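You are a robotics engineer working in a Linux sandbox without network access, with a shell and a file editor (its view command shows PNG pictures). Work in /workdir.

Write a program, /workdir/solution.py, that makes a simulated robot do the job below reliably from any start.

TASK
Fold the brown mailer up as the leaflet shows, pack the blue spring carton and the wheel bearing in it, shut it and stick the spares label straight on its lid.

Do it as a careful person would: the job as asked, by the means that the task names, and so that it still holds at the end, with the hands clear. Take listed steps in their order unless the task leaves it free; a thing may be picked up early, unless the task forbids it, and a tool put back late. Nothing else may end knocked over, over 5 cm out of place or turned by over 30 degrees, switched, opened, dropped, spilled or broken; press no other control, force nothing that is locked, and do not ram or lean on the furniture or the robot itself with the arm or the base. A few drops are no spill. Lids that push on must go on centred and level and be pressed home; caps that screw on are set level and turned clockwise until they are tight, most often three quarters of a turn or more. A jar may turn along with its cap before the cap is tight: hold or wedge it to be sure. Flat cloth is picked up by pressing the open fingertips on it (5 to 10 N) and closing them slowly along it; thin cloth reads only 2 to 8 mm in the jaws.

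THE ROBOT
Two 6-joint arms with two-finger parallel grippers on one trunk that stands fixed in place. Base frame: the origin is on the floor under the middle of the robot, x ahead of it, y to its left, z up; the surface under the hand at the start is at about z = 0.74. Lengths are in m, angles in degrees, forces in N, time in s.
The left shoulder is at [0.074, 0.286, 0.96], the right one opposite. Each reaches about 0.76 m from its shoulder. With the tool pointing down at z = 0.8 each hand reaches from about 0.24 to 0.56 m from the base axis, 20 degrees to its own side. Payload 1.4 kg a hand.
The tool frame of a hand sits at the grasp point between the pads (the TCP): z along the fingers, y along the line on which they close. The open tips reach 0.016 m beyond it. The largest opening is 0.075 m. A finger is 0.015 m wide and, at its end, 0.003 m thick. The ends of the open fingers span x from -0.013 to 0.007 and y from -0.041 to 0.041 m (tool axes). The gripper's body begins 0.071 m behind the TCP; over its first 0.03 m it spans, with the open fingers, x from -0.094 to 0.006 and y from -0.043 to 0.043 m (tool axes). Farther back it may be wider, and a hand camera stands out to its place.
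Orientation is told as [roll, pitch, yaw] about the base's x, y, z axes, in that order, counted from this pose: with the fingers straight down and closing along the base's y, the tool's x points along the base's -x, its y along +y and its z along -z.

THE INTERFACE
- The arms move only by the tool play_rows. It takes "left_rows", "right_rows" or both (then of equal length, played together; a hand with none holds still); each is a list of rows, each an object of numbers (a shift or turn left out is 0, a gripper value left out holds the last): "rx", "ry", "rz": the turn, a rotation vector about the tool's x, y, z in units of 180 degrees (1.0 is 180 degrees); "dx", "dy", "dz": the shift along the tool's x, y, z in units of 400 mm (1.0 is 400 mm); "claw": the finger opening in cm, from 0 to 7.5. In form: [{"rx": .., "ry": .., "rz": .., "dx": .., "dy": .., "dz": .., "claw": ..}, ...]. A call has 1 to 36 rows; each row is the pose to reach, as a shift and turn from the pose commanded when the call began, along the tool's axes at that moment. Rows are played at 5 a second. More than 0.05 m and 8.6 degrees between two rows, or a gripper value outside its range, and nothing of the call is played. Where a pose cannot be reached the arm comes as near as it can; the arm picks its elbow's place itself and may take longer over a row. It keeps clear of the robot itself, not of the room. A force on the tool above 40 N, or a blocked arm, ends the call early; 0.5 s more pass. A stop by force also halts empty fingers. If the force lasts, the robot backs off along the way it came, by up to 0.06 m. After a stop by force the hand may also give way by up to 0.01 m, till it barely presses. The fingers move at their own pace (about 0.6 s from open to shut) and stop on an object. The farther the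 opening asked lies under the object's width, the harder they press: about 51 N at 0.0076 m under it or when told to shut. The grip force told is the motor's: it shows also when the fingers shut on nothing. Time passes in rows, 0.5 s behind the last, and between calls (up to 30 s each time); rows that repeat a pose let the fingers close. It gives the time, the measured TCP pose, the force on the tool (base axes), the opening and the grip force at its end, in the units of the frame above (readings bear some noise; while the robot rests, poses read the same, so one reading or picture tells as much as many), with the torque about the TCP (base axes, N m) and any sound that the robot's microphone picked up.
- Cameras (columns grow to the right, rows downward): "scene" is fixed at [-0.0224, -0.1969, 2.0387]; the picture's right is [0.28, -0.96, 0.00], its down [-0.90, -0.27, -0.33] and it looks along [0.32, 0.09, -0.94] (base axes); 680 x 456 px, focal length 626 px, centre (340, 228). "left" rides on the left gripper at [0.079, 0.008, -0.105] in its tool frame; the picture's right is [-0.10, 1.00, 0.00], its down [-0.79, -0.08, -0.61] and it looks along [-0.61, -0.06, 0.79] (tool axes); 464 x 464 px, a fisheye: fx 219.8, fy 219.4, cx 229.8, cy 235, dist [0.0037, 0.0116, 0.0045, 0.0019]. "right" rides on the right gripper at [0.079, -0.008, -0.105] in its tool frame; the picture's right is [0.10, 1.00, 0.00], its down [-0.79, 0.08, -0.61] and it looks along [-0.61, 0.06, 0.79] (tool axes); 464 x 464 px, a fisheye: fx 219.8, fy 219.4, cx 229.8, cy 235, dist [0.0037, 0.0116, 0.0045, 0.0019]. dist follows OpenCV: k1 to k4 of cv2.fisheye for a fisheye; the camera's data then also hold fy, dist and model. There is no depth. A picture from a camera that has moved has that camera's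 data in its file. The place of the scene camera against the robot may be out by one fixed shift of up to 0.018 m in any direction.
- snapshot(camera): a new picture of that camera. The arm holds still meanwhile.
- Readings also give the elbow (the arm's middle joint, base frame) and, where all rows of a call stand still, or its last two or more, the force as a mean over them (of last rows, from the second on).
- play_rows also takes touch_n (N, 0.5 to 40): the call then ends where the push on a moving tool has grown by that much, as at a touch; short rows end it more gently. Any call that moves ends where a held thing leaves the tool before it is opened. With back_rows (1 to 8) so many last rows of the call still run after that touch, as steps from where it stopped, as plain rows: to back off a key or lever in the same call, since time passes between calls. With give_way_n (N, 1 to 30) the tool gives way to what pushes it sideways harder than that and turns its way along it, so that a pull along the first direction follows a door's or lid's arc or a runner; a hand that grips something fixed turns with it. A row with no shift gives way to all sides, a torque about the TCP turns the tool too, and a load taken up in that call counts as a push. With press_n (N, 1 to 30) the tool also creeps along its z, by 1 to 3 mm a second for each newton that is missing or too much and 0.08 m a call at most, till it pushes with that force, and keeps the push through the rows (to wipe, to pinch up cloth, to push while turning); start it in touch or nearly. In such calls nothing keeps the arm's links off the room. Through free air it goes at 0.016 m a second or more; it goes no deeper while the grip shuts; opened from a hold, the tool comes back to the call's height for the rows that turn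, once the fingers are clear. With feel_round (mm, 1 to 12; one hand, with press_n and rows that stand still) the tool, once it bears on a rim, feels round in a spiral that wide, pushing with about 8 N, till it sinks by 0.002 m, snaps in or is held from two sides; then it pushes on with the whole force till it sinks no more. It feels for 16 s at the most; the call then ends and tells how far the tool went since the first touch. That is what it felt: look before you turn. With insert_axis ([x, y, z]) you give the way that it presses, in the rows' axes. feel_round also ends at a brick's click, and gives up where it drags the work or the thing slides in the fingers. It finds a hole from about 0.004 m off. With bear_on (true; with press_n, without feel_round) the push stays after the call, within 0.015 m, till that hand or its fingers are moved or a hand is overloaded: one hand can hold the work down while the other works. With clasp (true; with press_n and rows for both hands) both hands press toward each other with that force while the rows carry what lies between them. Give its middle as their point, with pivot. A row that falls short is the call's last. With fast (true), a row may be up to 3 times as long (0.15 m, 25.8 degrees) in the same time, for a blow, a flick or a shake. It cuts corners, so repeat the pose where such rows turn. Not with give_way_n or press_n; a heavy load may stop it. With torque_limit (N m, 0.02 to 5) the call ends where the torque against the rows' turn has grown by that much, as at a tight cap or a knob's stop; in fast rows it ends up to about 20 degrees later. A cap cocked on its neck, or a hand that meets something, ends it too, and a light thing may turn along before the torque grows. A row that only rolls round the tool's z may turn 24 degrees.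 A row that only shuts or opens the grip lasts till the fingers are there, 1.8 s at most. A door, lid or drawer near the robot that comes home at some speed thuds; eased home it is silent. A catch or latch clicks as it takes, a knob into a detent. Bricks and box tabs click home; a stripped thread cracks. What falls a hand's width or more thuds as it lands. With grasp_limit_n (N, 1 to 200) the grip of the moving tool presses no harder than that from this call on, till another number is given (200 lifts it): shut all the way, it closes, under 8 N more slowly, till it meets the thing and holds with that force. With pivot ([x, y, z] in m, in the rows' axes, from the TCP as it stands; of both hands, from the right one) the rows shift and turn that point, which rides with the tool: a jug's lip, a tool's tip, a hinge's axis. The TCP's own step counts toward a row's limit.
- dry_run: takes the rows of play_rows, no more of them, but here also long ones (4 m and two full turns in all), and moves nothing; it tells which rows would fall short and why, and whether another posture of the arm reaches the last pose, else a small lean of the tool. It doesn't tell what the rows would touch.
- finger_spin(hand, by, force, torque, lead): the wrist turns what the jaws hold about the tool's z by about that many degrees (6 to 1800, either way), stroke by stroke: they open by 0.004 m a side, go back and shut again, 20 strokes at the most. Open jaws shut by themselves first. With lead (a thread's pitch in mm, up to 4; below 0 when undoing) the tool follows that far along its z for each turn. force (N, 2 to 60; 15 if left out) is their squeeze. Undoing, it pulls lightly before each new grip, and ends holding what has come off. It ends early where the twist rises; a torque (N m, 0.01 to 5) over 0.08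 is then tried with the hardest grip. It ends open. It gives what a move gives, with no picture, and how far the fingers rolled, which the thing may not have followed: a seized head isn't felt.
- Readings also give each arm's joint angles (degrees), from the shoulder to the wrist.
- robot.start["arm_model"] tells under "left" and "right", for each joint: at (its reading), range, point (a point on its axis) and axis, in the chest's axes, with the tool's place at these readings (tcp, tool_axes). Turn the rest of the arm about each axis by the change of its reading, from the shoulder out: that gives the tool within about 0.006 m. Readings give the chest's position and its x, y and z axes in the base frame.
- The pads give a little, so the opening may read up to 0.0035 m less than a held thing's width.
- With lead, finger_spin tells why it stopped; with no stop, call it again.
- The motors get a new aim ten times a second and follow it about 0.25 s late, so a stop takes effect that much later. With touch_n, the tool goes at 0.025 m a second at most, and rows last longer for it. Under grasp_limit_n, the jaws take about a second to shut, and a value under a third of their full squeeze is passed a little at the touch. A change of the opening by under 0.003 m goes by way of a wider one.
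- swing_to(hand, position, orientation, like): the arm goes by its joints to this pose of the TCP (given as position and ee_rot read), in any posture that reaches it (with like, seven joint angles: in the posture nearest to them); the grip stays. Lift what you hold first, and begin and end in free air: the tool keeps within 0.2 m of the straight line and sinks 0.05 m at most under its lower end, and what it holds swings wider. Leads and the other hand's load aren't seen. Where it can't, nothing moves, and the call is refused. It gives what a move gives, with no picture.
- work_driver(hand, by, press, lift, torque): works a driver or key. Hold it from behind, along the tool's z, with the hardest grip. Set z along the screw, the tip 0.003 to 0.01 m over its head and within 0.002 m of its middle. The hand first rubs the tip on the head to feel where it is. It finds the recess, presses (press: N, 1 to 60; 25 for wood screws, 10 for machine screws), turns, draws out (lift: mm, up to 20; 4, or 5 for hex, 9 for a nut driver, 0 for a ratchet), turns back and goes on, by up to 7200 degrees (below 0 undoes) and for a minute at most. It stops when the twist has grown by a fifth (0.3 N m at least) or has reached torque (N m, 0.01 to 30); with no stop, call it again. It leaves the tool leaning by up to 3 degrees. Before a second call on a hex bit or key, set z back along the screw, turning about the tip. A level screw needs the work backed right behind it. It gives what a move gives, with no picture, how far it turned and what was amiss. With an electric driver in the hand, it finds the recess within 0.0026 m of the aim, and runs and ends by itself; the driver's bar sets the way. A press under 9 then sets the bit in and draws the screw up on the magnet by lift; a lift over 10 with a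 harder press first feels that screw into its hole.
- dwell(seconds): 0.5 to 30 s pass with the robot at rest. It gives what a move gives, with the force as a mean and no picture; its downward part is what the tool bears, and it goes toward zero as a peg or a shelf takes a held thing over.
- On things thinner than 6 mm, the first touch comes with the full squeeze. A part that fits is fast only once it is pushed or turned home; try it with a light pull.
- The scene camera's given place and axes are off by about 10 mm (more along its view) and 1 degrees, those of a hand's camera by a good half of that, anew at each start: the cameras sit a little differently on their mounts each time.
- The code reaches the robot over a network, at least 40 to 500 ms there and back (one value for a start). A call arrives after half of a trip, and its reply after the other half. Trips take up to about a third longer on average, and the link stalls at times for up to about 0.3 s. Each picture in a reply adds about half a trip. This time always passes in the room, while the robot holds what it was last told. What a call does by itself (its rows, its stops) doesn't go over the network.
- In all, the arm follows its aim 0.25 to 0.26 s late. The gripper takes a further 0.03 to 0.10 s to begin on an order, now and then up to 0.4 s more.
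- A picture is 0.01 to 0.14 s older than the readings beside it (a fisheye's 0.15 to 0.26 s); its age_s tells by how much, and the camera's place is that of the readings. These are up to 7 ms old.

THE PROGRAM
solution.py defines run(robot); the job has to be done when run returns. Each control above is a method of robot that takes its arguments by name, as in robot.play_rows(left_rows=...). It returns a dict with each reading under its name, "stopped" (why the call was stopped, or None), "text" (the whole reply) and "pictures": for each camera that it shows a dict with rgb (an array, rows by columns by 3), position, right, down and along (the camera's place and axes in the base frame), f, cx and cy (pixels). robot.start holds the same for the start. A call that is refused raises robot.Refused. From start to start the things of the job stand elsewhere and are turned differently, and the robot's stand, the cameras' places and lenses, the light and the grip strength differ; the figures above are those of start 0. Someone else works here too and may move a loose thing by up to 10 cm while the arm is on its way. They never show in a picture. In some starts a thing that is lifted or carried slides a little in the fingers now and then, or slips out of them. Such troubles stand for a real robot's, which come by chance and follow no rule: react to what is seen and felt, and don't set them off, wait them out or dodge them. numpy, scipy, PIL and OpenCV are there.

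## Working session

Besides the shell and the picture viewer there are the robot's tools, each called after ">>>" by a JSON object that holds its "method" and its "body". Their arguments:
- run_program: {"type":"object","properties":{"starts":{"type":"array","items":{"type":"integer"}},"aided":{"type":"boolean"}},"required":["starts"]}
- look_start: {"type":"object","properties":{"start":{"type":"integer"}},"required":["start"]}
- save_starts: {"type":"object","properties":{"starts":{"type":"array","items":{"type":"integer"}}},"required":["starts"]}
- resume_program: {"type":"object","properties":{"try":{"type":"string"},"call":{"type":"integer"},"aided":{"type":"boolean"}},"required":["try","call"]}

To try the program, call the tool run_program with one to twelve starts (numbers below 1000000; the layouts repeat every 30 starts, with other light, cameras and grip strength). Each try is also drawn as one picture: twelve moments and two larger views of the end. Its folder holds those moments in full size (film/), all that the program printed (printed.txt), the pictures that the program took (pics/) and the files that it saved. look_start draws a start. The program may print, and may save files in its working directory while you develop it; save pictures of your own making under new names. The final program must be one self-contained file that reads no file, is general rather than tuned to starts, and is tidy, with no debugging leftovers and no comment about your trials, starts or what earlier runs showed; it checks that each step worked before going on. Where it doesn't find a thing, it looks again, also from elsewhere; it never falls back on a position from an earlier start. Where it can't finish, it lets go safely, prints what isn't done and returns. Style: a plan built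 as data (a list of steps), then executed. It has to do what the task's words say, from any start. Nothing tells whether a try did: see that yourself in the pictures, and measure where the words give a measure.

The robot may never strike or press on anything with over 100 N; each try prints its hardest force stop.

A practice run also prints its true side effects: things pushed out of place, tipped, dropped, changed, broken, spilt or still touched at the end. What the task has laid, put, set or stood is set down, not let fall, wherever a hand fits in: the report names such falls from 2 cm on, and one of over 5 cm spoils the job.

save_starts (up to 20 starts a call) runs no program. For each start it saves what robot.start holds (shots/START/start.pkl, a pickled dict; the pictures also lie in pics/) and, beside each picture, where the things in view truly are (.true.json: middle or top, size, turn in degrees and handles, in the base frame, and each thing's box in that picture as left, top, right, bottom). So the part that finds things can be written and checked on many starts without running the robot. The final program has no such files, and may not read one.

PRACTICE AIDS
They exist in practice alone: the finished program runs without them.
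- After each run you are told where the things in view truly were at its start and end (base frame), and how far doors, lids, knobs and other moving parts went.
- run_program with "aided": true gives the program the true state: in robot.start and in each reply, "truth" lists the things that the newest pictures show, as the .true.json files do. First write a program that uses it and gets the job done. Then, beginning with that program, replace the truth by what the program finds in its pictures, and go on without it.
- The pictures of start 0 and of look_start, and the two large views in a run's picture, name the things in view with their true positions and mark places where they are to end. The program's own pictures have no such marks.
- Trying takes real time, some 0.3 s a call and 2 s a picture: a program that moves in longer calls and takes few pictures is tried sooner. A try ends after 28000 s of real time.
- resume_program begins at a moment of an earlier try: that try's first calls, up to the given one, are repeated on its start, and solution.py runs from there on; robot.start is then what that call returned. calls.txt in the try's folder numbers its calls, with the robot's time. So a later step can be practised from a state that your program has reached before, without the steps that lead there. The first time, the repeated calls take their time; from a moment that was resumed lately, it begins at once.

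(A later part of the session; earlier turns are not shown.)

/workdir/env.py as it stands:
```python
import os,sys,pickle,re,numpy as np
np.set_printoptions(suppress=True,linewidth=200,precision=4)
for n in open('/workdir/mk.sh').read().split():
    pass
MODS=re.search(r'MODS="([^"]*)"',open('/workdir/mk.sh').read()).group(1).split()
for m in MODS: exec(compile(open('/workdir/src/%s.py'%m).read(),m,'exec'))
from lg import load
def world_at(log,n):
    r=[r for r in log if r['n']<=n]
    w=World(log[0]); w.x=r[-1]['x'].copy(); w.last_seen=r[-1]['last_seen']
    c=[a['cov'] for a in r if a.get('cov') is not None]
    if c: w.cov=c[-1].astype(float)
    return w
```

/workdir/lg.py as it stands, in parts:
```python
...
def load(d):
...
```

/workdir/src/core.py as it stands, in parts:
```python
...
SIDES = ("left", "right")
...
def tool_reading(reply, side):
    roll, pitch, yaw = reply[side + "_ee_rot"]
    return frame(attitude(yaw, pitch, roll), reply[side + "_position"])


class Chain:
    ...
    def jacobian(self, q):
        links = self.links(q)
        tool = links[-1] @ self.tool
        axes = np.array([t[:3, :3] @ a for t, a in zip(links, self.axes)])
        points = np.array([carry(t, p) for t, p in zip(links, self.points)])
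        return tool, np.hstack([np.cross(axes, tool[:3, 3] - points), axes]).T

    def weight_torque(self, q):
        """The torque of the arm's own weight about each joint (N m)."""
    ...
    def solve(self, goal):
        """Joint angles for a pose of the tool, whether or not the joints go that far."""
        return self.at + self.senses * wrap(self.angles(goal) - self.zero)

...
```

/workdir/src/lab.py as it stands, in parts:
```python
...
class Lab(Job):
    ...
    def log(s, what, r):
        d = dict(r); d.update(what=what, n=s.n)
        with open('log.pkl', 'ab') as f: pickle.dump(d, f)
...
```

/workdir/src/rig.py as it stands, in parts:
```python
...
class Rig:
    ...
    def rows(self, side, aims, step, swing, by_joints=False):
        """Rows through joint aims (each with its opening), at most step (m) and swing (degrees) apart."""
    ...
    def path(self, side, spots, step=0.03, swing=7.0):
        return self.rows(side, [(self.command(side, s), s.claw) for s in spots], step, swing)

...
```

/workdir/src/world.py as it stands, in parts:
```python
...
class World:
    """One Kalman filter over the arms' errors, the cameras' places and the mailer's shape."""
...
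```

```bash
cd /workdir; cat src/job.py src/lab.py src/x16.py src/y3.py
```

```text
# ------------------------------------------------------------------- the steps

SIDE_PLACES = {"right": [(x, y, yaw) for y in (0.16, 0.18, 0.13, 0.2) for x in (0.42, 0.4, 0.44) for yaw in (-90, -84, -97)],
               "left": [(x, y, yaw) for y in (0.04, 0.07, 0.01, 0.1) for x in (0.42, 0.44, 0.4) for yaw in (-88, -82, -95)]}
HOLDS = {"right": Stance("left", "tuck flap", -1, 30, 35, 45), "left": Stance("right", "right outer wall", -1, -38, -20)}
TILT_SPINS = (0, 14, 26)
BACK_WAYS = [(Stance("left", "tuck flap", 1, pitch, along), slant) for along in (-30, -15, 0) for pitch in (-38, -33)
             for slant in ((0, -32, 40), (10, -36, 40))]
TILT, HAND_OVER, EAR_BEND, WING_BEND = 48.0, 95.0, 167.0, 165.0


def arc_lag(wall):
    return float(np.interp(wall, (0, 40, 95, 148), (LOWEST, 20, 4, 0)))


class Job(Hands):
    def pick_up(self, name, sides=SIDES):
        along = (35, -35) if name == "front wall" else (0,)
        stance = self.choose(self.stances(name, (-15, -25, -5), along, sides),
                             lambda s, least: self.margin(s.side, self.site(s).pick_up_path(), None, least))
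        if stance is None:
            raise Fail(f"no hand can get at the {name}")
        self.park(other(stance.side))
        for attempt in range(6):
            if self.world.fold(name) > 20:
                return stance
            if self.world.fold(name) < 7.5:
                self.prise(stance, 17 + 2 * attempt)
            else:
                self.scoop(stance)
            self.look(stance.side)
        raise Fail(f"the {name} stays flat")

    def drag(self, stance, poses):
        site, angle = self.grasp(stance)
        spots = [Site(raised(p, 3), stance).on(80) for p in (site.box, *poses)]
        self.move(stance.side, spots + [Site(poses[-1], stance).on(max(angle, 45))], 0.015, 5)
        self.world.put_box(*poses[-1][:2, 3], heading(poses[-1]), 0.008, 3)
        self.release(Site(poses[-1], stance), max(angle, 45))
        self.expect({stance.name: 38}, 6)

    def raise_front(self):
        name = "front wall"
        stance = self.choose(self.stances(name, (-25, -15, -32), (0, 30, -30)),
                             lambda s, least: self.margin(s.side, self.site(s).bend_path(LOWEST, 148), None, least), 0.018)
        self.park(other(stance.side))
        site, angle = self.grasp(stance)
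        self.bend(site, angle, 148)
        self.dwell(30)
        self.bend(site, 148, UPRIGHT, 1)
        self.release(site, UPRIGHT)
        self.expect({name: UPRIGHT, "left front ear": -8, "right front ear": -8}, 4)
        self.world.loosen_box(0.004, 1.5)

    def back_margin(self, box, stance, slant, least):
        """The room for swinging the back wall up, with the mailer at this place."""
        state = {"front wall": UPRIGHT}
        swing = [Site(box, stance).on(LOWEST, 74)] + [handle(box, stance, a, lag=arc_lag(a)) for a in steps(0, 148, 37)]
        finger = assuming([floor_finger(box, *slant, 3, 9), floor_finger(box, *slant, 75)],
                          {**state, "back wall": HAND_OVER - 5, "lid": 7, "tuck flap": 5})
        return self.worst(least, lambda: self.margin("left", assuming(swing, state), None, least), lambda: self.margin(
            "right", finger, self.balls_at("left", handle(box, stance, HAND_OVER, lag=arc_lag(HAND_OVER))), least))

    def raise_back(self):
        """Swing the lid over by its tuck flap, while the other hand keeps the floor down at first."""
        def arc(wall, along=0.0, across=0.0):
            cos, sin = cos_sin(wall)
            return handle(box, stance, wall, (along * cos - across * sin, along * sin + across * cos), arc_lag(wall))

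        def finger(height, press=0.0):
            return floor_finger(self.world.box(), *slant, height, press)

        stance, slant = self.choose(BACK_WAYS, lambda o, least: self.back_margin(self.world.box(), *o, least), 0.015)
        site, angle = self.grasp(stance)
        box = site.box
        self.bend(site, angle, LOWEST, 1)
        self.go("right", finger(75))
        self.look("right")
        self.move("right", [finger(16)], 0.015)
        self.look("right")
        self.move("right", [finger(3), finger(3, 9)], 0.005, 2.5)
        self.move("left", [arc(a, 1.5, 1.5) for a in steps(0, HAND_OVER - 8, 6)] + [arc(HAND_OVER, -7, 1.8)], 0.015, rest=2)
        self.expect({"back wall": HAND_OVER - 5, "lid": 7, "tuck flap": 5}, 4)
        self.move("right", [finger(3), finger(16), finger(75)], 0.02, rest=0)
        self.park("right")
        self.move("left", [arc(a, np.interp(a, (100, 148), (-6, -1.5)), 1.4) for a in steps(HAND_OVER + 4, 148, 6)], 0.015)
        self.dwell(30)
        self.finish_back()

    def finish_back(self):
        box, stance = self.held_box, self.holder
        self.move("left", [handle(box, stance, a, (0, -1.5), np.interp(a, (86, 148), (20, 0))) for a in steps(148, 86, 6)], 0.02)
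        self.move("left", [handle(box, stance, 86, (0, -7), lag) for lag in (20, 35, 50, 68)], 0.012, rest=4)
        self.move("left", [handle(box, stance, 85, (0, -7), 42), handle(box, stance, 85, lag=42)], 0.015)
        self.move("left", [self.shifted("left", 0, 0, 36), self.shifted("left", 0, 45)], 0.012)
        self.holder = None
        self.expect({"back wall": 81, "lid": 2, "tuck flap": 41, "left back ear": -1, "right back ear": -1}, 4)
        self.world.loosen_box(0.005, 2)

    def side_margin(self, side, box, stance, least):
        """The room for the work on one side, with the mailer at this place and held in this way."""
        ears = {f"{side} front ear": 88, f"{side} back ear": 88}
        state = {"back wall": UPRIGHT, "lid": 0, "tuck flap": 45}
        mate = self.balls_at(stance.side, holding(box, stance))
        return self.worst(
            least, lambda: self.fits([box]), lambda: self.margin(stance.side, [holding(box, stance, 6)], None, least),
            lambda: max(self.tilt_margin(side, box, stance, spin, least) for spin in TILT_SPINS),
            lambda: self.margin(side, self.sweep_path(box, f"{side} back ear", STICKS["back ear"][0], EAR_BEND, state), mate, least),
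            lambda: self.margin(side, self.sweep_path(box, f"{side} front ear", STICKS["front ear"][0], EAR_BEND, state), None, least),
            lambda: self.margin(side, assuming(Roll(box, side).outline(), {**state, **ears}), mate, least))

    def tilt_margin(self, side, box, stance, spin, least):
        box = box @ frame(turn(UP, -SIGN[side] * spin))
        spots = assuming([holding(tipped(box, side, TILT), stance)], {f"{side} outer wall": TILT})
        return min(self.fits([box]), self.margin(stance.side, spots, None, least))

    def place_for(self, side):
        box = self.choose([placed(*p) for p in SIDE_PLACES[side]],
                          lambda b, least: self.side_margin(side, b, HOLDS[side], least), 0.0105)
        if box is None:
            raise Fail(f"there is no room to fold the {side} side")
        return box

    def fold_ear(self, side, end):
        self.sweep(side, f"{side} {end} ear", STICKS[f"{end} ear"][0], EAR_BEND, 1.4)

    def first_ears(self):
        box = self.place_for("right")
        self.grasp(Stance("left", "front wall", -1, -35, -55))
        self.shift_box(box)
        self.hold_down(9)
        self.look("scene")
        self.fold_ear("right", "front")
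        self.let_go()
        self.take_handle(HOLDS["right"])
        self.fold_ear("right", "back")

    def second_ears(self):
        box = self.place_for("left")
        self.let_go()
        self.park("left")
        self.take_wall(HOLDS["left"])
        self.shift_box(box)
        self.steady()
        self.fold_ear("left", "front")
        self.fold_ear("left", "back")

    def crease_side(self, side):
        """Tip the mailer over onto a side flap, which then stays raised enough for a finger."""
        self.park(side)
        stance, box = self.holder, self.held_box
        spin = self.choose(TILT_SPINS, lambda s, least: self.tilt_margin(side, box, stance, s, least), 0.012, -1)
        turned = box @ frame(turn(UP, -SIGN[side] * spin))
        spots = [holding(box, stance), holding(turned, stance)] + [holding(tipped(turned, side, a), stance) for a in steps(0, TILT, 10)]
        for spot in spots[2:]:
            spot.force = -2.5 * UP
        self.move(stance.side, spots, 0.02, rest=6)
        self.move(stance.side, spots[::-1], 0.02, rest=0)
        self.expect({f"{side} outer wall": settled(TILT - 5)}, 6)
        self.world.loosen_box(0.005, 2)
        self.steady()

    def roll_side(self, side):
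        self.hold_down(7, 86)
        flap = self.world.fold(f"{side} outer wall")
        low = max(flap - 9, 4)
        self.go(side, Roll(self.world.box(), side).under(flap, flap, 152, 0))
        self.look(side)
        roll = Roll(self.world.box(), side)
        self.move(side, [roll.under(low, flap, 142, 0), roll.under(low, flap, 118, 0), roll.under(flap + 10, flap)], 0.012)
        self.move(side, [roll.under(a, flap) for a in steps(flap + 10, 70, 12)], 0.012)
        self.move(side, roll.opening(), 0.012, rest=2)
        self.hold_down(7, 91)
        self.insist(side, roll.over(), 0.01, rest=1)
        self.insist(side, roll.down(), 0.01, 4, rest=1)
        clicks = self.clicks
        for _ in range(3):
            self.insist(side, roll.shutting()[:-1], 0.01, grasp_limit_n=45)
            self.insist(side, roll.shutting()[-1:], 0.01, rest=9)
            self.insist(side, [roll.seating(0)], 0.003, rest=4, grasp_limit_n=6)
            if self.gap(side) < 0.0115:
                self.insist(side, [roll.seating(17)], 0.01, rest=4)
                if self.reply[side + "_gripper_force"] < 0.7:
                    break
        self.insist(side, roll.leaving(), 0.015, rest=0, grasp_limit_n=200)
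        self.expect(dict(zip(roll.names, (90, 81, 98, 90, 90))), 2)
        self.click_home(side, roll, clicks)
        return self.clicks - clicks

    def click_home(self, side, roll, clicks):
        self.move(side, [roll.topping(20), roll.topping(12)], 0.02, rest=3)
        for press in (7, 12):
            self.move(side, [roll.topping(0), roll.topping(0, press)], 0.005, rest=3)
            if self.clicks >= clicks + 2:
                break
        self.move(side, [roll.topping(0), roll.topping(30)], 0.015)

    def pack(self, name):
        box, thing = self.world.box(), self.things[name]

        def goal(yaw):
            return box @ frame(turn(UP, 90 - yaw), (*PACKED[name], CARD + ITEMS[name][2] / 2))

        def judge(option, least):
            grip = grip_on(name, *option)
            spots = [Spot(thing.pose @ grip, claw=0.074, touch=()), Spot(goal(option[0]) @ grip, claw=ITEMS[name][1], touch=()),
                     Spot(raised(goal(option[0]), 68) @ grip, touch=())]
            return self.margin("left", spots, None, least)

        del self.things[name]
        option = self.choose(product((0, 180) if name == "carton" else range(0, 360, 30), (-35,)), judge, 0.015)
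        self.things[name] = thing
        grip, pose = grip_on(name, *option), goal(option[0])
        self.held.add(name)
        self.note(self.take(name, grip))
        ahead = frame(None, -0.04 * box[:3, 1])
        self.move("left", [self.shifted("left", 15), Spot(ahead @ raised(pose, 74) @ grip)], 0.03, rest=2)
        self.look("left")
        box = self.world.box()
        pose = goal(option[0])
        self.move("left", [Spot(raised(pose, 70) @ grip), Spot(raised(pose, 14) @ grip)], 0.015, rest=0)
        self.move("left", [Spot(pose @ grip, force=(0, 0, -2))], 0.005, rest=2)
        self.move("left", [Spot(pose @ grip, claw=ITEMS[name][1] + 0.009)], rest=3)
        self.move("left", [Spot(raised(pose, 25) @ grip), Spot(ahead @ raised(pose, 80) @ grip)], 0.015)

    def fold_wing(self, side):
        name, mate = f"{side} lid wing", other(side)
        self.park(side)
        self.take_handle(Stance(mate, "tuck flap", SIGN[mate], 56, 52, self.world.fold("tuck flap")), 4)
        box, held = self.world.box(), self.balls(mate)
        stick = self.choose(STICKS["lid wing"], lambda s, least: self.margin(side, self.sweep_path(box, name, s, WING_BEND), held, least), 0.017)
        self.sweep(side, name, stick, WING_BEND, 2.4)
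        self.park(side)

    def bend_flap(self):
        box, stance = self.held_box, self.holder
        way = [handle(box, stance, UPRIGHT, (0, -6), lag, np.interp(lag, (40, FLAP_BEND), (0, -14))) for lag in steps(stance.lag, FLAP_BEND, 8)]
        self.move(stance.side, way, 0.015, rest=4)
        self.holder = stance._replace(lag=settled(FLAP_BEND))
        self.move(stance.side, [handle(box, self.holder, UPRIGHT, (0, -6), lid=8)], 0.015)

    def shut(self):
        stance = Stance("left", "back wall", -1, 39, -10)
        self.go("left", backing(self.world.box(), stance, 22, 45))
        self.look("left")
        wall, lid, flap = map(self.world.fold, ("back wall", "lid", "tuck flap"))
        self.go("right", tucking(self.world.box(), wall, lid, flap, -38, 20))
        self.look("right")
        box = self.world.box()
        wall, lid, flap = map(self.world.fold, ("back wall", "lid", "tuck flap"))
        self.settle("right", tucking(box, wall, lid, flap, -38, 4))
        for w in ((lid + 5, flap + 5, -38), (16, flap + 9, -38), (26, 64, -38)):
            self.move("right", [tucking(box, 89, *w)], 0.006, 3, 2)
        self.move("left", [backing(box, stance, 12, 12), backing(box, stance, 0, 8)], 0.012, rest=1)
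        self.move("left", [backing(box, stance), backing(box, stance, 0, 0, 8)], 0.005, 2.5, 2)
        for w in ((41, 72, -38), (46, 82, -40), (48, 94, -44)):
            self.move("right", [tucking(box, 90, *w)], 0.006, 3, 2)
        self.look("right")
        box = self.world.box()
        extra = self.settle("right", tucking(box, 90, 51, 106, -48))
        self.look("right")
        box = frame(None, extra) @ self.world.box()
        for w in ((58, 106, -50), (63, 105, -50), (67, 104, -50)):
            self.move("right", [tucking(box, 90, *w)], 0.006, 3, 2)
        self.shoot("right")
        box = self.world.box()
        self.move("right", [tucking(box, 90, 66, 104, -50, 0.1), tucking(box, 90, 63, 104, -50, 22)], 0.01, rest=2)
        self.dwell(3)
        self.move("right", [on_lid(box, 66, 12)], 0.015)
        self.move("right", [on_lid(box, 66, 0), on_lid(box, 78, 0, 3), on_lid(box, 90, 0, 3)], 0.006, 3, 2)
        self.move("right", [on_lid(box, 90, 0, 7)], 0.006, 3, 2)
        self.move("right", [on_lid(box, 90, 0), on_lid(box, 90, 50)], 0.012, rest=2)
        self.move("left", [backing(box, stance), backing(box, stance, 12, 12), backing(box, stance, 22, 70)], 0.015)


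import os, pickle, re, sys
START = int(re.search(r'start(\d+)', os.getcwd()).group(1)) if re.search(r'start(\d+)', os.getcwd()) else 0
V = START // 30
L, R = SIDES
TOE = (0.005, 0, TIP)
def cs(a): return np.cos(np.radians(a)), np.sin(np.radians(a))
def brief(o):
    if hasattr(o, 'shape'): return '(%.2f %.2f %.0f)' % (*o[:2, 3], heading(o)) if o.shape == (4, 4) else o
    return '(' + ' '.join(str(brief(k)) for k in o) + ')' if isinstance(o, tuple) else o
class Spy:
    def __init__(s, robot, lab): s.r, s.lab, s.start, s.Refused = robot, lab, robot.start, robot.Refused
    def __getattr__(s, name):
        def call(**kw):
            s.lab.save(); r = getattr(s.r, name)(**kw); s.lab.n += 1
            if name != 'dry_run': s.lab.log(name, r)
            if 'truth' in r: s.lab.truth = {t['name']: t for t in r['truth']}
            return r
        return call
class Lab(Job):
    def __init__(s, robot, resume=None):
        s.n = s.clicks = 0; s.truth = {}; s.held = set(); s.feed = True; s.strict = True
        if resume:
            run, n = resume; d = '/workdir/runs/%s/' % run; f = open(d + 'states.pkl', 'rb'); s.first = pickle.load(open(d + 'log.pkl', 'rb'))
            while True:
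                d = pickle.load(f)
                if d['n'] == n: break
            s.world = World(s.first); s.world.__dict__.update({k: d[k] for k in ('x', 'cov', 'last_seen')})
            s.holder = d.get('holder') and Stance(*d['holder']); s.held_box = d.get('held_box'); s.aim, s.n, s.reply = d['aim'], d['n'], d['reply']; s.things = {k: Block(k, *v) for k, v in d['things'].items()}
            s.truth = {t['name']: t for t in s.reply.get('truth', [])}
        else:
            super().__init__(robot); s.first = robot.start
            s.truth = {t['name']: t for t in robot.start.get('truth', [])}
            for k in SIDES: s.world.see_fingertips(Shot(robot.start['pictures'][k], k, s.world))
            s.take_truth(True)
        s.robot = Spy(robot, s); s.log('start', s.first)
    def save(s):
        w = s.world
        with open('states.pkl', 'ab') as f: pickle.dump(dict(holder=s.holder and tuple(s.holder), held_box=s.held_box, x=w.x, cov=w.cov, last_seen=w.last_seen, aim=s.aim, n=s.n, reply={k: v for k, v in s.reply.items() if k != 'pictures'}, things={k: (b.pose, b.size) for k, b in s.things.items()}), f)
    def log(s, what, r):
        d = dict(r); d.update(what=what, n=s.n)
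        with open('log.pkl', 'ab') as f: pickle.dump(d, f)
    def note(s, *a):
        with open('notes.txt', 'a') as f: print(' '.join(' '.join(map(str, (s.n, *a))).split()).replace('[ ', '['), file=f)
    def ang(s, name):
        t = s.truth.get('brown mailer ' + name)
        return t['now'] if t else s.world.fold(name)
    def true_box(s):
        m = s.truth.get('brown mailer')
        if not m: return None
        A, B = [0j], [complex(*m['centre'][:2])]
        for n, p in (('front wall', (0, -56.5)), ('back wall', (0, 56.5)), ('left outer wall', (-93.3, 0)), ('right outer wall', (93.3, 0))):
            t = s.truth.get('brown mailer ' + n)
            if t: A.append(complex(*p) / 1000); B.append(complex(*t['pivot'][:2]))
        A, B = np.array(A), np.array(B); z = ((B - B.mean()) * np.conj(A - A.mean())).sum() + 0.008 * np.exp(1j * np.radians(m['yaw'])); z /= abs(z); o = B.mean() - z * A.mean()
        return o.real, o.imag, np.degrees(np.angle(z))
    def take_truth(s, force=False):
        w = s.world; b = s.true_box()
        for n in BLANK.names[1:]:
            if 'brown mailer ' + n in s.truth: w.put_fold(n, s.ang(n), 0.3)
        if b and (force or np.hypot(*(w.x[PART['box']][:2] - b[:2])) > 0.002 or abs(wrap(w.x[PART['box']][5] - b[2])) > 1): w.put_box(*b, 0.001, 0.4)
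        for k, n in (('carton', 'blue spring carton'), ('bearing', 'wheel bearing')):
            if n in s.truth and k not in s.held: t = s.truth[n]; s.things[k] = Block(k, frame(turn(UP, t['yaw']), t['centre']), t['size'])
        if 'label feeder' in s.truth: t = s.truth['label feeder']; s.things['feeder'] = Block('feeder', frame(turn(UP, t['yaw']), t['centre']), t['size'])
        if 'spares label' in s.truth and 'feeder' not in s.things:
            t = s.truth['spares label']; Rm = turn(UP, t['yaw']); s.things['feeder'] = Block('feeder', frame(Rm, np.array(t['centre']) + Rm @ (0, 0.038, -0.0375)), (0.12, 0.118, 0.075))
    def heed(s, r, aims):
        for k in r:
            if 'reach' in k or 'stopped ' in k: s.note('!!', k[:10], r[k][:60])
        if r['stopped']: s.why = r['stopped']
        return super().heed(r, aims)
    def play(s, paths, rest=1, tag=None, **kw):
        s.why = s.why if sys._getframe(1).f_code.co_name == 'heed' else ''; ok = super().play(paths, rest, **kw)
        f = sys._getframe(1)
        while f.f_code.co_name in ('move', 'slow', 'both', 'insist'): f = f.f_back
        if f.f_code.co_name != 'travel': tag = tag or f.f_code.co_name[:7]
        if s.feed: s.take_truth()
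        if tag or not ok: s.state(tag, list(paths))
        if not ok and s.strict > 1 and 'held thing' not in s.why: raise Fail('short')
        return ok
    def move(s, side, spots, *a, **kw):
        m = s.margin(side, spots, s.balls(other(side)))
        if m[0] < 0.001: s.note('TIGHT', side[0], '%.0f' % (m[0] * 1000), m[1], sys._getframe(1).f_code.co_name)
        if m[0] < -0.004 and ('joint' in m[1] or 'stretch' in m[1]) and s.strict: raise Fail('reach')
        return super().move(side, spots, *a, **kw)
    def choose(s, options, *a, **kw):
        o = super().choose(options, *a, **kw); s.note('chose', sys._getframe(1).f_code.co_name, brief(o), '%.0f %s' % (s.chosen[0] * 1000, s.chosen[1])); return o
    def dwell(s, t): super().dwell(t); s.take_truth(); s.state('dwell')
    def state(s, tag, sides=()):
        r, o, b = s.reply, [], inverse(s.world.box())
        for side in sides:
            o.append(side[0].upper() + str((carry(b @ s.tool(side), TOE) * 1000).round(0).astype(int)) + 'g%.0f/%.0f' % (r[side + '_finger_gap'] * 1000, r[side + '_gripper_force'])
                     + 'F' + str((b[:3, :3] @ r.get(side + '_mean force', r[side + '_contact_force'])).round(0).astype(int)))
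        seen = s.__dict__.setdefault('told', {})
        for n in BLANK.names[1:]:
            a = s.ang(n)
            if abs(a - seen.get(n, 0)) > 1.4: o.append('%s=%.0f' % (''.join(w[0] for w in n.split()), a)); seen[n] = a
        t = s.true_box()
        if t and (np.abs(np.subtract(t, seen.get('box', (0, 0, 0))) * (1000, 1000, 1.5)) > 2).any(): o.append('box %.0f %.0f %.0f' % (t[0] * 1000, t[1] * 1000, t[2])); seen['box'] = t
        if s.truth.get('brown mailer', {}).get('tilt', 0) > 1: o.append('tilt%d' % s.truth['brown mailer']['tilt'])
        for k in r:
            if 'sound' in k or 'heard' in k: o.append(str(r[k])[:60])
        s.note(tag, *o)
    def shoot(s, side):
        sh = super().shoot(side)
        if s.feed: s.take_truth()
        s.before = s.world.x.copy(); return sh
    def look(s, side):
        sh = super().look(side); w = s.world; o = []
        if side in SIDES:
            d = [(inverse(w.box(v)) @ w.true_tool(side, sh.joints, v, True))[:3, 3] for v in (s.before, w.x)]; o.append(((d[1] - d[0]) * 1000).round(0).astype(int))
        if not s.feed:
            t = s.true_box(); v = w.x[PART['box']]
            if t: o.append('dbox %.0f %.0f %.1f' % ((v[0] - t[0]) * 1000, (v[1] - t[1]) * 1000, wrap(v[5] - t[2])))
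            o += ['%s%+.0f' % (''.join(k[0] for k in n.split()), w.fold(n) - s.ang(n)) for n in BLANK.names[1:] if abs(w.fold(n) - s.ang(n)) > 3.5]
        s.note('look', side[0], *s.fitted, *o)
        if s.strict > 1 and s.fitted[0] < 15 and s.fitted[1] > 60: s.strict = 1; raise Fail('lost')
        return sh
    def slow(s, side, spots, step=0.005, swing=2.5, **kw): return s.move(side, spots, step, swing, **kw)
    def both(s, a, b, step=0.03, swing=7, **kw): return s.play({L: s.path(L, a, step, swing), R: s.path(R, b, step, swing)}, **kw)
    def up(s, side, dz, claw=None, back=0):
        T = s.tool(side); return Spot(frame(None, (dz * UP - back * T[:3, 2]) / 1000) @ T, claw=None if claw is None else claw / 1000)
def force_of(x, side, point=TOE):
    ch = x.world.chains[side]; q = x.joints(side); T, J = ch.jacobian(q); tau = np.radians(x.aim[side] - q) * STIFFNESS
    A = J[:3].T + np.cross(J[3:].T, T[:3, :3] @ point); W = 1 / np.array([.4, .6, .5, .08, .06, .06])
    return (x.world.box()[:3, :3].T @ np.linalg.lstsq(A * W[:, None], tau * W, rcond=None)[0]).round(1)
def run(robot):
    x = Lab(robot, RESUME(START) if 'RESUME' in globals() else None)
    try: job(x)
    except Fail as e: x.note('FAIL', e)
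    x.look('scene'); x.save()
FAKE=False
def away(x,name,xy):
    t=x.things[name]; opts=[(y,p,y2) for p in (-15,-28) for y in ((0,180) if name=='carton' else range(0,360,45)) for y2 in (20,60)]
    def goal(o): return frame(turn(UP,o[2]-o[0]),(*xy,t.pose[2,3]))
    del x.things[name]
    o=x.choose(opts,lambda o,l:x.margin(L,[Spot(P@grip_on(name,*o[:2]),claw=.074) for P in (t.pose,goal(o))],None,l)); x.things[name]=t
    x.held.add(name); g=grip_on(name,*o[:2]); x.note(x.take(name,g)); x.put(name,g,goal(o)); x.held.clear()
def front(x):
    x.park(R)
    away(x,'bearing',(.30,.60)); away(x,'carton',(.31,.50))
    st=x.pick_up('tuck flap')
    b=x.world.box(); A=placed(.40,.14,-20); P=[blend(b,A,s) for s in (.25,.5,.75,1)]
    x.drag(x.choose(x.stances('tuck flap',(-25,-15,-35,-42),(0,),[L]),lambda s,l:x.margin(L,[Site(p,s).on(*a) for p in (b,*P) for a in ((38,76),(80,30))],None,l)),P)
    x.pick_up('front wall'); x.raise_front()
def sides(x):
    x.strict=2; (x.finish_back if 'RESUME' in globals() else x.raise_back)(); x.first_ears(); x.crease_side(R); x.note('LATCH',x.roll_side(R)); x.park(R); x.look('scene'); x.state('side1')
    x.second_ears(); x.crease_side(L); x.note('LATCH',x.roll_side(L)); x.park(L); x.let_go(); x.park(R); x.look('scene'); x.state('side2')
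def job(x):
    x.things['leaflet']=Block('leaflet',frame(None,(.76,.1,.84)),(.1,.32,.2))
    if 'RESUME' not in globals(): front(x)
    sides(x)
FAKE=False
def job(x):
    x.things['leaflet']=Block('leaflet',frame(None,(.76,.1,.84)),(.1,.32,.2))
    x.strict=2; x.held={'carton','bearing'}
    x.shut(); x.park(L); x.park(R); x.dwell(30); x.look('scene'); x.state('shut')
RESUME=lambda s:('035_start5',290)
```

```bash
cd /workdir; cat off.py sub.py fake.py rs.py mk.sh; tail -30 runs/037_start5/notes.txt; python - <<'E'
import json
d=json.load(open('/workdir/shots/5/pics/000_scene.true.json')) if False else None
import glob
print(glob.glob('/workdir/shots/5/*')+glob.glob('/workdir/shots/5/pics/*'))
E
```

```text
from env import *
import time
st=pickle.load(open('/workdir/shots/5/start.pkl','rb'))
class Off(Job):
    def __init__(s):
        s.world=World(st); s.reply=dict(st); s.things={}; s.aim={k:s.joints(k) for k in SIDES}
        s.far={k:s.balls(k,s.world.chains[k].solve(parking(k))) for k in SIDES}
    def set(s,**f):
        for n in BLANK.names[1:]:
            k=''.join(w[0] for w in n.split())
            if k in f: s.world.put_fold(n,f[k],1)
    def at(s,side,spot,gap=0): return s.balls(side,s.world.readings_for(side,spot.pose),gap if spot.claw is None else spot.claw)
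x=Off()
def show(m): return '%3.0f %s'%(m[0]*1000,''.join(w[0] for w in m[1].split()).ljust(3))
import json,glob
def truths(s):
    T={}
    for a in glob.glob('/workdir/shots/%d/**/*.true.json'%s,recursive=True):
        j=json.load(open(a)); j=j if isinstance(j,list) else j.get('things',j)
        for t in j: T[t['name']]=t
    return T
def sub(f,a,b):
    f='/workdir/src/'+f+'.py'; s=open(f).read(); assert s.count(a)==1,(f,a[:60],s.count(a)); open(f,'w').write(s.replace(a,b))
"""Offline dry run of solution.py: ideal arm, static truth, no pictures.  python fake.py START [run ck]"""
import sys,os,pickle,glob,json,numpy as np
st=int(sys.argv[1]); d='/workdir/v/fake_start%d'%st; os.makedirs(d,exist_ok=True)
for f in glob.glob(d+'/*'): os.remove(f)
os.chdir(d); G={}; exec(compile(open('/workdir/solution.py').read(),'solution','exec'),G); globals().update(G)
start=pickle.load(open('/workdir/shots/%d/start.pkl'%(st%30),'rb')); T={}
for a in glob.glob('/workdir/shots/%d/**/*.true.json'%(st%30),recursive=True):
    j=json.load(open(a)); j=j if isinstance(j,list) else j.get('things',j)
    for t in j: T[t['name']]=t
start['truth']=list(T.values())
class Robot:
    Refused=Exception
    def __init__(s): s.start=start; s.r=None; s.t=0
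    def play_rows(s,**kw):
        x=LAB[0]; r=dict(x.reply); r.pop('truth',None); r['stopped']=None
        for side in SIDES:
            rows=kw.get(side+'_rows')
            if not rows: continue
            a=rows[-1]; P=x.world.chains[side].forward(x.aim[side])@nudge(np.array([a['dx']*.4,a['dy']*.4,a['dz']*.4,a['rx']*np.pi,a['ry']*np.pi,a['rz']*np.pi]))
            P=x.world.chains[side].forward(LAST.get(side,x.world.chains[side].solve(P)))
            r[side+'_position']=P[:3,3]; r[side+'_ee_rot']=Rotation.from_matrix(P[:3,:3]@DOWN).as_euler('xyz',degrees=True)
            c=[b['claw'] for b in rows if 'claw' in b]
            if c: r[side+'_finger_gap']=c[-1]/100 if c[-1]>0 or 'grasp_limit_n' not in kw or kw['grasp_limit_n']>20 else 0.065
            if c and c[-1]==0 and 'grasp_limit_n' not in kw and .06<x.gap(side)<.07: r[side+'_finger_gap']=x.gap(side)
        s.t+=.2*len(kw.get('left_rows') or kw['right_rows'])+.8
        return r
    def dwell(s,seconds): return LAB[0].reply
    def dry_run(s,**kw): return {'text':''}
LAB=[]; LAST={}
o=Lab.__init__
def init(s,*a): o(s,*a); LAB.append(s); s.truth={}
Lab.__init__=init; Lab.shoot=lambda s,k:None; Lab.look=lambda s,k:None; Lab.log=lambda *a:None; Lab.state=lambda s,tag,*a:s.note(tag,*[k[0] for k in (a[0] if a else ())]) if '-v' in sys.argv else None
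c=Rig.command
def command(s,side,spot,q=None):
    if q is None: LAST[side]=s.world.readings_for(side,spot.pose)
    return c(s,side,spot,q)
def post(cls,name,f):
    o=getattr(cls,name)
    def g(s,*a,**k): r=o(s,*a,**k); f(s,*a); return r
    setattr(cls,name,g)
post(Hands,'prise',lambda s,st,r:s.world.put_fold(st.name,9,1))
post(Hands,'scoop',lambda s,st:s.world.put_fold(st.name,30,1))
mv=Rig.move
def move(s,side,spots,*a,**k):
    r=mv(s,side,spots,*a,**k)
    for n,v in spots[-1].folds.items(): s.world.put_fold(n,v,1)
    return r
Rig.move=move; Hands.holds_card=lambda s,k:True; Hands.holds_wall=lambda s,k:True
Lab.set_fake=lambda s:None
Rig.command=command; G['FAKE']=True
rb=Robot(); G['run'](rb); print(open('notes.txt').read() if os.path.exists('notes.txt') else '', 'sim s ~',round(rb.t),'calls',LAB[0].n)
"""Restore the rig at a call of a run: x=at(run,n)"""
from env import *
exec(compile(open('/workdir/src/lab.py').read().split('def run(')[0],'lab','exec'))
def at(run,n):
    x=Lab.__new__(Lab); os.chdir('/workdir/v')
    Lab.log=lambda *a:None
    class Rb: start=None; Refused=Exception
    x.__init__(Rb(),(run,n)); os.chdir('/workdir'); return x
def near(x,side,k=4):
    c,r=x.balls(side)[0],RADII; d=BLANK.distances(x.world.panels(),c)-r; b=inverse(x.world.box())
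    for i in np.argsort(d.min(1))[:k]:
        j=d[i].argmin(); loc=HAND_CENTRES[j]*1000 if j<len(HAND_CENTRES) else 'arm%d'%j
        print('  ',BLANK.names[i],'%.0f'%(d[i,j]*1000),'ball',loc,'at',(carry(b,c[j])*1000).round())
MODS="core tips mailer world sight clear rig spots moves job lab"
cd /workdir; for m in $MODS "$@"; do cat src/$m.py; done > solution.py; python -m py_compile solution.py
292 look l 21 75 [0 0 0]
294 look r 94 113 [-4 -1 -1]
295 settle R[-6 34 200]g70/0F[-3 3 1] fw=86 bw=86 tf=51 lfe=90 lbe=90 low=90 lwt=81 liw=98 llw=87 rfe=90 rbe=90 row=90 rwt=81 riw=98 rlw=93 box 425 33 -89
296 settle R[-5 33 203]g70/0F[2 -1 -1]
297 settle R[-6 34 211]g70/0F[3 -2 -2]
298 shut R[-8 9 192]g70/0F[-3 3 2] l=8 tf=62
299 shut R[-5 -21 172]g70/0F[-2 2 1] l=-0 tf=51
300 shut R[-5 -42 153]g70/0F[-3 2 0]
300 TIGHT l -3 lid shut
301 shut L[14 124 11]g74/0F[0 3 1] box 421 33 -87
301 TIGHT l -2 lid shut
302 shut L[12 124 6]g74/0F[-1 -1 11]
303 shut R[-5 -58 119]g70/0F[-2 1 0]
304 shut R[-8 -54 108]g70/0F[-1 1 1]
305 shut R[-5 -49 96]g70/0F[0 -1 1]
306 look r 99 208 [1 2 -1]
307 settle R[0 -45 83]g70/0F[-2 1 -1]
308 settle R[-5 -51 85]g70/0F[1 0 -1]
309 settle R[-7 -50 89]g70/0F[1 0 -1]
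310 look r 97 206 [0 0 -1]
311 shut R[-10 -50 86]g70/0F[0 0 1]
312 shut R[-10 -50 79]g70/0F[-1 0 0]
313 shut R[-12 -51 73]g70/0F[0 0 1]
314 TIGHT r 1 trunk shut
315 !! right hand row 5 (row 5: the arm would meet the robot's body; short by
315 shut R[-7 -75 65]g70/0F[-2 1 -1]
315 FAIL short
316 look s 77 181
['/workdir/shots/5/start.pkl', '/workdir/shots/5/pics', '/workdir/shots/5/pics/000_scene.png', '/workdir/shots/5/pics/000_left.json', '/workdir/shots/5/pics/000_left.png', '/workdir/shots/5/pics/000_scene.json', '/workdir/shots/5/pics/000_scene.true.json', '/workdir/shots/5/pics/000_right.true.json', '/workdir/shots/5/pics/000_right.png', '/workdir/shots/5/pics/000_left.true.json', '/workdir/shots/5/pics/000_right.json']
```

```bash
cd /workdir; cat v/t5.py; cat lg.py; grep -c . runs/024_start5/notes.txt; head -30 runs/024_start35/notes.txt
```

```text
import sys; sys.path.insert(0,'/workdir')
from env import *
for run in sys.argv[1:]:
    first=pickle.load(open('runs/%s/log.pkl'%run,'rb')); w=World(first); S=[]; f=open('runs/%s/states.pkl'%run,'rb')
    while True:
        try: S.append(pickle.load(f))
        except EOFError: break
    for side in SIDES:
        ch=w.chains[side]; rows=[]
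        for a,b in zip(S,S[1:]):
            if np.abs(a['aim'][side]-b['aim'][side]).max()<.01: continue
            qa,qb=(ch.solve(tool_reading(s['reply'],side)) for s in (a,b)); F=np.linalg.norm(b['reply'][side+'_contact_force'])
            if F<4.5: rows.append((qb-qa,b['aim'][side]-qb,ch.weight_torque(qb)))
        D,E,G=map(np.array,zip(*rows)); print(run,side,len(D))
        for j in range(6):
            o=[]
            for lo,hi in ((-200,-15),(-15,-3),(-3,-.3),(-.3,.3),(.3,3),(3,15),(15,200)):
                m=(D[:,j]>lo)&(D[:,j]<=hi); o.append('%5.2f±%.2f(%2d)'%(np.median(E[m,j]),np.median(np.abs(E[m,j]-np.median(E[m,j]))),m.sum()) if m.any() else ' '*14)
            print('  j%d'%(j+1),*o)
import pickle,sys,glob,numpy as np
np.set_printoptions(suppress=True,linewidth=200,precision=4)
def load(d):
    if not d.startswith('runs/'): d='runs/'+d
    out=[]
    with open(d+'/log.pkl','rb') as f:
        while True:
            try: out.append(pickle.load(f))
            except EOFError: break
    return out
104
1 chose away (0 -15 60) 62 trunk
3 take L[178 401 7]g75/0F[0 0 1] box 385 5 9
4 take L[177 399 5]g46/24F[-1 0 0]
5 take L[174 398 55]g46/24F[0 0 -2]
5 True
7 put L[4 593 5]g46/24F[-1 -1 5]
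8 put L[5 596 3]g56/0F[-2 -1 0]
9 put L[4 595 49]g56/0F[0 -2 -1]
9 chose away (180 -15 60) 46 bearing
11 take L[185 225 7]g74/0F[-1 0 1]
12 take L[185 225 4]g45/22F[-1 0 1]
13 take L[182 225 58]g45/22F[6 -2 -2]
13 True
15 put L[-2 495 5]g45/22F[-1 -1 3]
16 put L[2 497 6]g55/0F[0 0 0]
17 put L[1 496 55]g55/0F[0 0 -2]
17 chose pick_up (left tuck flap 1 -5 0 0.0) 36 softness
19 look l 106 163 [2 3 0]
20 prise L[-1 250 -1]g74/0F[0 -2 19]
21 prise L[-1 249 -1]g68/14F[0 -1 19]
22 prise L[-2 246 5]g67/13F[0 2 18] tf=13
23 prise L[-2 244 10]g64/9F[-1 4 17] tf=25
24 prise L[-5 238 49]g74/0F[-2 2 0] tf=6
25 look l 101 157 [2 0 0]
27 look l 92 170 [-1 -2 0]
28 prise L[-2 251 -1]g74/0F[1 -2 20]
29 prise L[-3 247 0]g66/13F[1 -1 18] box 383 9 9
30 prise L[-3 244 6]g65/13F[0 1 17] tf=20
31 prise L[-3 243 13]g59/6F[4 2 13] tf=34
32 prise L[-6 235 49]g74/0F[0 0 0] tf=11
```

```bash
cd /workdir; cat > v/t6.py <<'E'
import sys; sys.path.insert(0,'/workdir')
from env import *
def data(run):
    first=pickle.load(open('runs/%s/log.pkl'%run,'rb')); w=World(first); S=[]; f=open('runs/%s/states.pkl'%run,'rb')
    while True:
        try: S.append(pickle.load(f))
        except EOFError: break
    out={}
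    for side in SIDES:
        ch=w.chains[side]; rows=[]
        for a,b in zip(S,S[1:]):
            if np.abs(a['aim'][side]-b['aim'][side]).max()<.01: continue
            qa,qb=(ch.solve(tool_reading(s['reply'],side)) for s in (a,b)); F=np.linalg.norm(b['reply'][side+'_contact_force'])
            gap=b['reply'][side+'_gripper_force']
            if F<4.5 and gap<1: rows.append((qb-qa,b['aim'][side]-qb,ch.weight_torque(qb),ch.jacobian(qb)[1]))
        out[side]=list(map(np.array,zip(*rows)))
    return out
for runs in sys.argv[1:]:
    ds=[data(r) for r in runs.split(',')]
    for side in SIDES:
        if not all(d[side] for d in ds): continue
        D,E,G,J=(np.concatenate([d[side][k] for d in ds]) for k in range(4)); o=[]; Rz=np.zeros_like(E); R1=Rz.copy()
        for j in range(6):
            A=np.c_[np.ones(len(D)),np.tanh(D[:,j]/.7)]; w=np.ones(len(D))
            for _ in range(5):
                c=np.linalg.lstsq(A*w[:,None],E[:,j]*w,rcond=None)[0]; r=E[:,j]-A@c; w=1/np.sqrt(1+(r/.3)**2)
            Rz[:,j]=r; R1[:,j]=E[:,j]-c[0]; o.append('%5.2f %4.2f (%.2f)'%(*c,1.48*np.median(np.abs(r))))
        mm=lambda X: np.percentile(np.linalg.norm(np.einsum('nij,nj->ni',J[:,:3],np.radians(X)),axis=1)*1000,(50,90)).round(1)
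        print(runs[:12],side[0],len(D),'|'.join(o),mm(E),mm(R1),mm(Rz))
E
python v/t6.py 024_start5 024_start35 024_start65 024_start95 024_start125 024_start155 034_start5,035_start5,031_start5,028_start5
```

```text
024_start5 l 34  0.02 0.05 (0.15)| 0.02 0.34 (0.31)| 0.01 0.19 (0.27)|-0.13 0.27 (0.37)|-0.03 0.11 (0.24)|-0.00 0.14 (0.22) [3.  4.9] [3. 5.] [1.9 4.2]
024_start5 r 1 -0.14 0.14 (0.00)|-0.12 0.12 (0.00)|-0.23 -0.23 (0.00)| 0.15 -0.15 (0.00)|-0.09 -0.08 (0.00)|-0.13 0.13 (0.00) [3.7 3.7] [1.9 1.9] [0. 0.]
024_start35 l 36  0.01 0.08 (0.20)| 0.20 0.41 (0.47)| 0.04 0.07 (0.38)|-0.41 0.12 (0.48)|-0.00 0.09 (0.24)| 0.03 0.20 (0.23) [3.1 4.6] [2.7 4.6] [2.  5.3]
024_start35 r 1  0.21 -0.21 (0.00)| 0.32 -0.32 (0.00)|-0.58 -0.58 (0.00)| 0.08 -0.08 (0.00)| 0.04 0.03 (0.00)| 0.11 -0.11 (0.00) [5.6 5.6] [2.8 2.8] [0. 0.]
024_start65 l 24 -0.00 0.19 (0.16)| 0.04 0.35 (0.28)|-0.12 0.02 (0.28)|-0.02 0.04 (0.33)|-0.16 0.11 (0.20)|-0.12 0.24 (0.30) [2.7 4.6] [2.8 4.2] [1.8 4.1]
024_start65 r 1 -0.22 0.22 (0.00)|-0.21 0.21 (0.00)|-0.29 -0.29 (0.00)| 0.31 -0.31 (0.00)|-0.00 -0.00 (0.00)|-0.21 0.21 (0.00) [5.6 5.6] [2.8 2.8] [0. 0.]
024_start95 l 3  0.06 0.05 (0.03)|-0.28 0.38 (0.00)|-2886.95 2887.18 (0.11)|1311.40 1311.74 (0.09)| 0.00 0.14 (0.05)| 0.05 0.03 (0.04) [2. 4.] [18434.9 18608.2] [0.6 0.7]
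024_start95 r 8 -0.17 0.10 (0.07)| 0.08 0.43 (0.27)| 0.10 0.20 (0.08)|-0.26 0.44 (0.16)|-0.08 0.11 (0.06)|-0.08 0.20 (0.14) [2.8 3.7] [2.6 3.7] [1.6 5.2]
024_start125 l 3  0.03 -0.03 (0.24)|-0.09 0.55 (0.30)|-47399153.90 47399154.05 (0.57)|10461925.16 10461925.33 (0.14)|-0.13 0.25 (0.09)|-0.07 0.32 (0.21) [2.1 3.1] [3.4135e+08 3.4753e+08] [2.4 2.5]
024_start125 r 8  0.03 0.03 (0.15)| 0.13 0.19 (0.20)| 0.03 0.18 (0.11)|-0.08 0.15 (0.19)|-0.04 0.03 (0.18)|-0.09 0.25 (0.11) [1.8 3.5] [1.9 3.2] [1.6 1.8]
024_start155 l 3  0.04 0.15 (0.13)|-523.58 524.05 (0.12)|-0.39 0.17 (0.32)|-5101597516162.05 -5101597516162.16 (0.34)| 0.06 0.16 (0.07)|-0.13 0.13 (0.06) [3.2 3.3] [2.0372e+13 2.1473e+13] [1.1 1.3]
024_start155 r 8  0.01 0.12 (0.12)| 0.08 0.47 (0.65)| 0.04 -0.06 (0.19)|-0.84 -0.73 (0.25)| 0.09 0.22 (0.36)|-0.15 0.14 (0.22) [ 3.5 15.5] [ 3.7 15.1] [ 5.4 10. ]
034_start5,0 r 19 -0.10 0.23 (0.20)|-0.07 0.80 (0.52)| 0.31 0.21 (0.35)| 0.20 0.45 (0.70)|-0.20 0.12 (0.41)| 0.01 -0.06 (0.19) [ 6.1 16.4] [ 7.6 14.3] [ 5.4 10.6]
```

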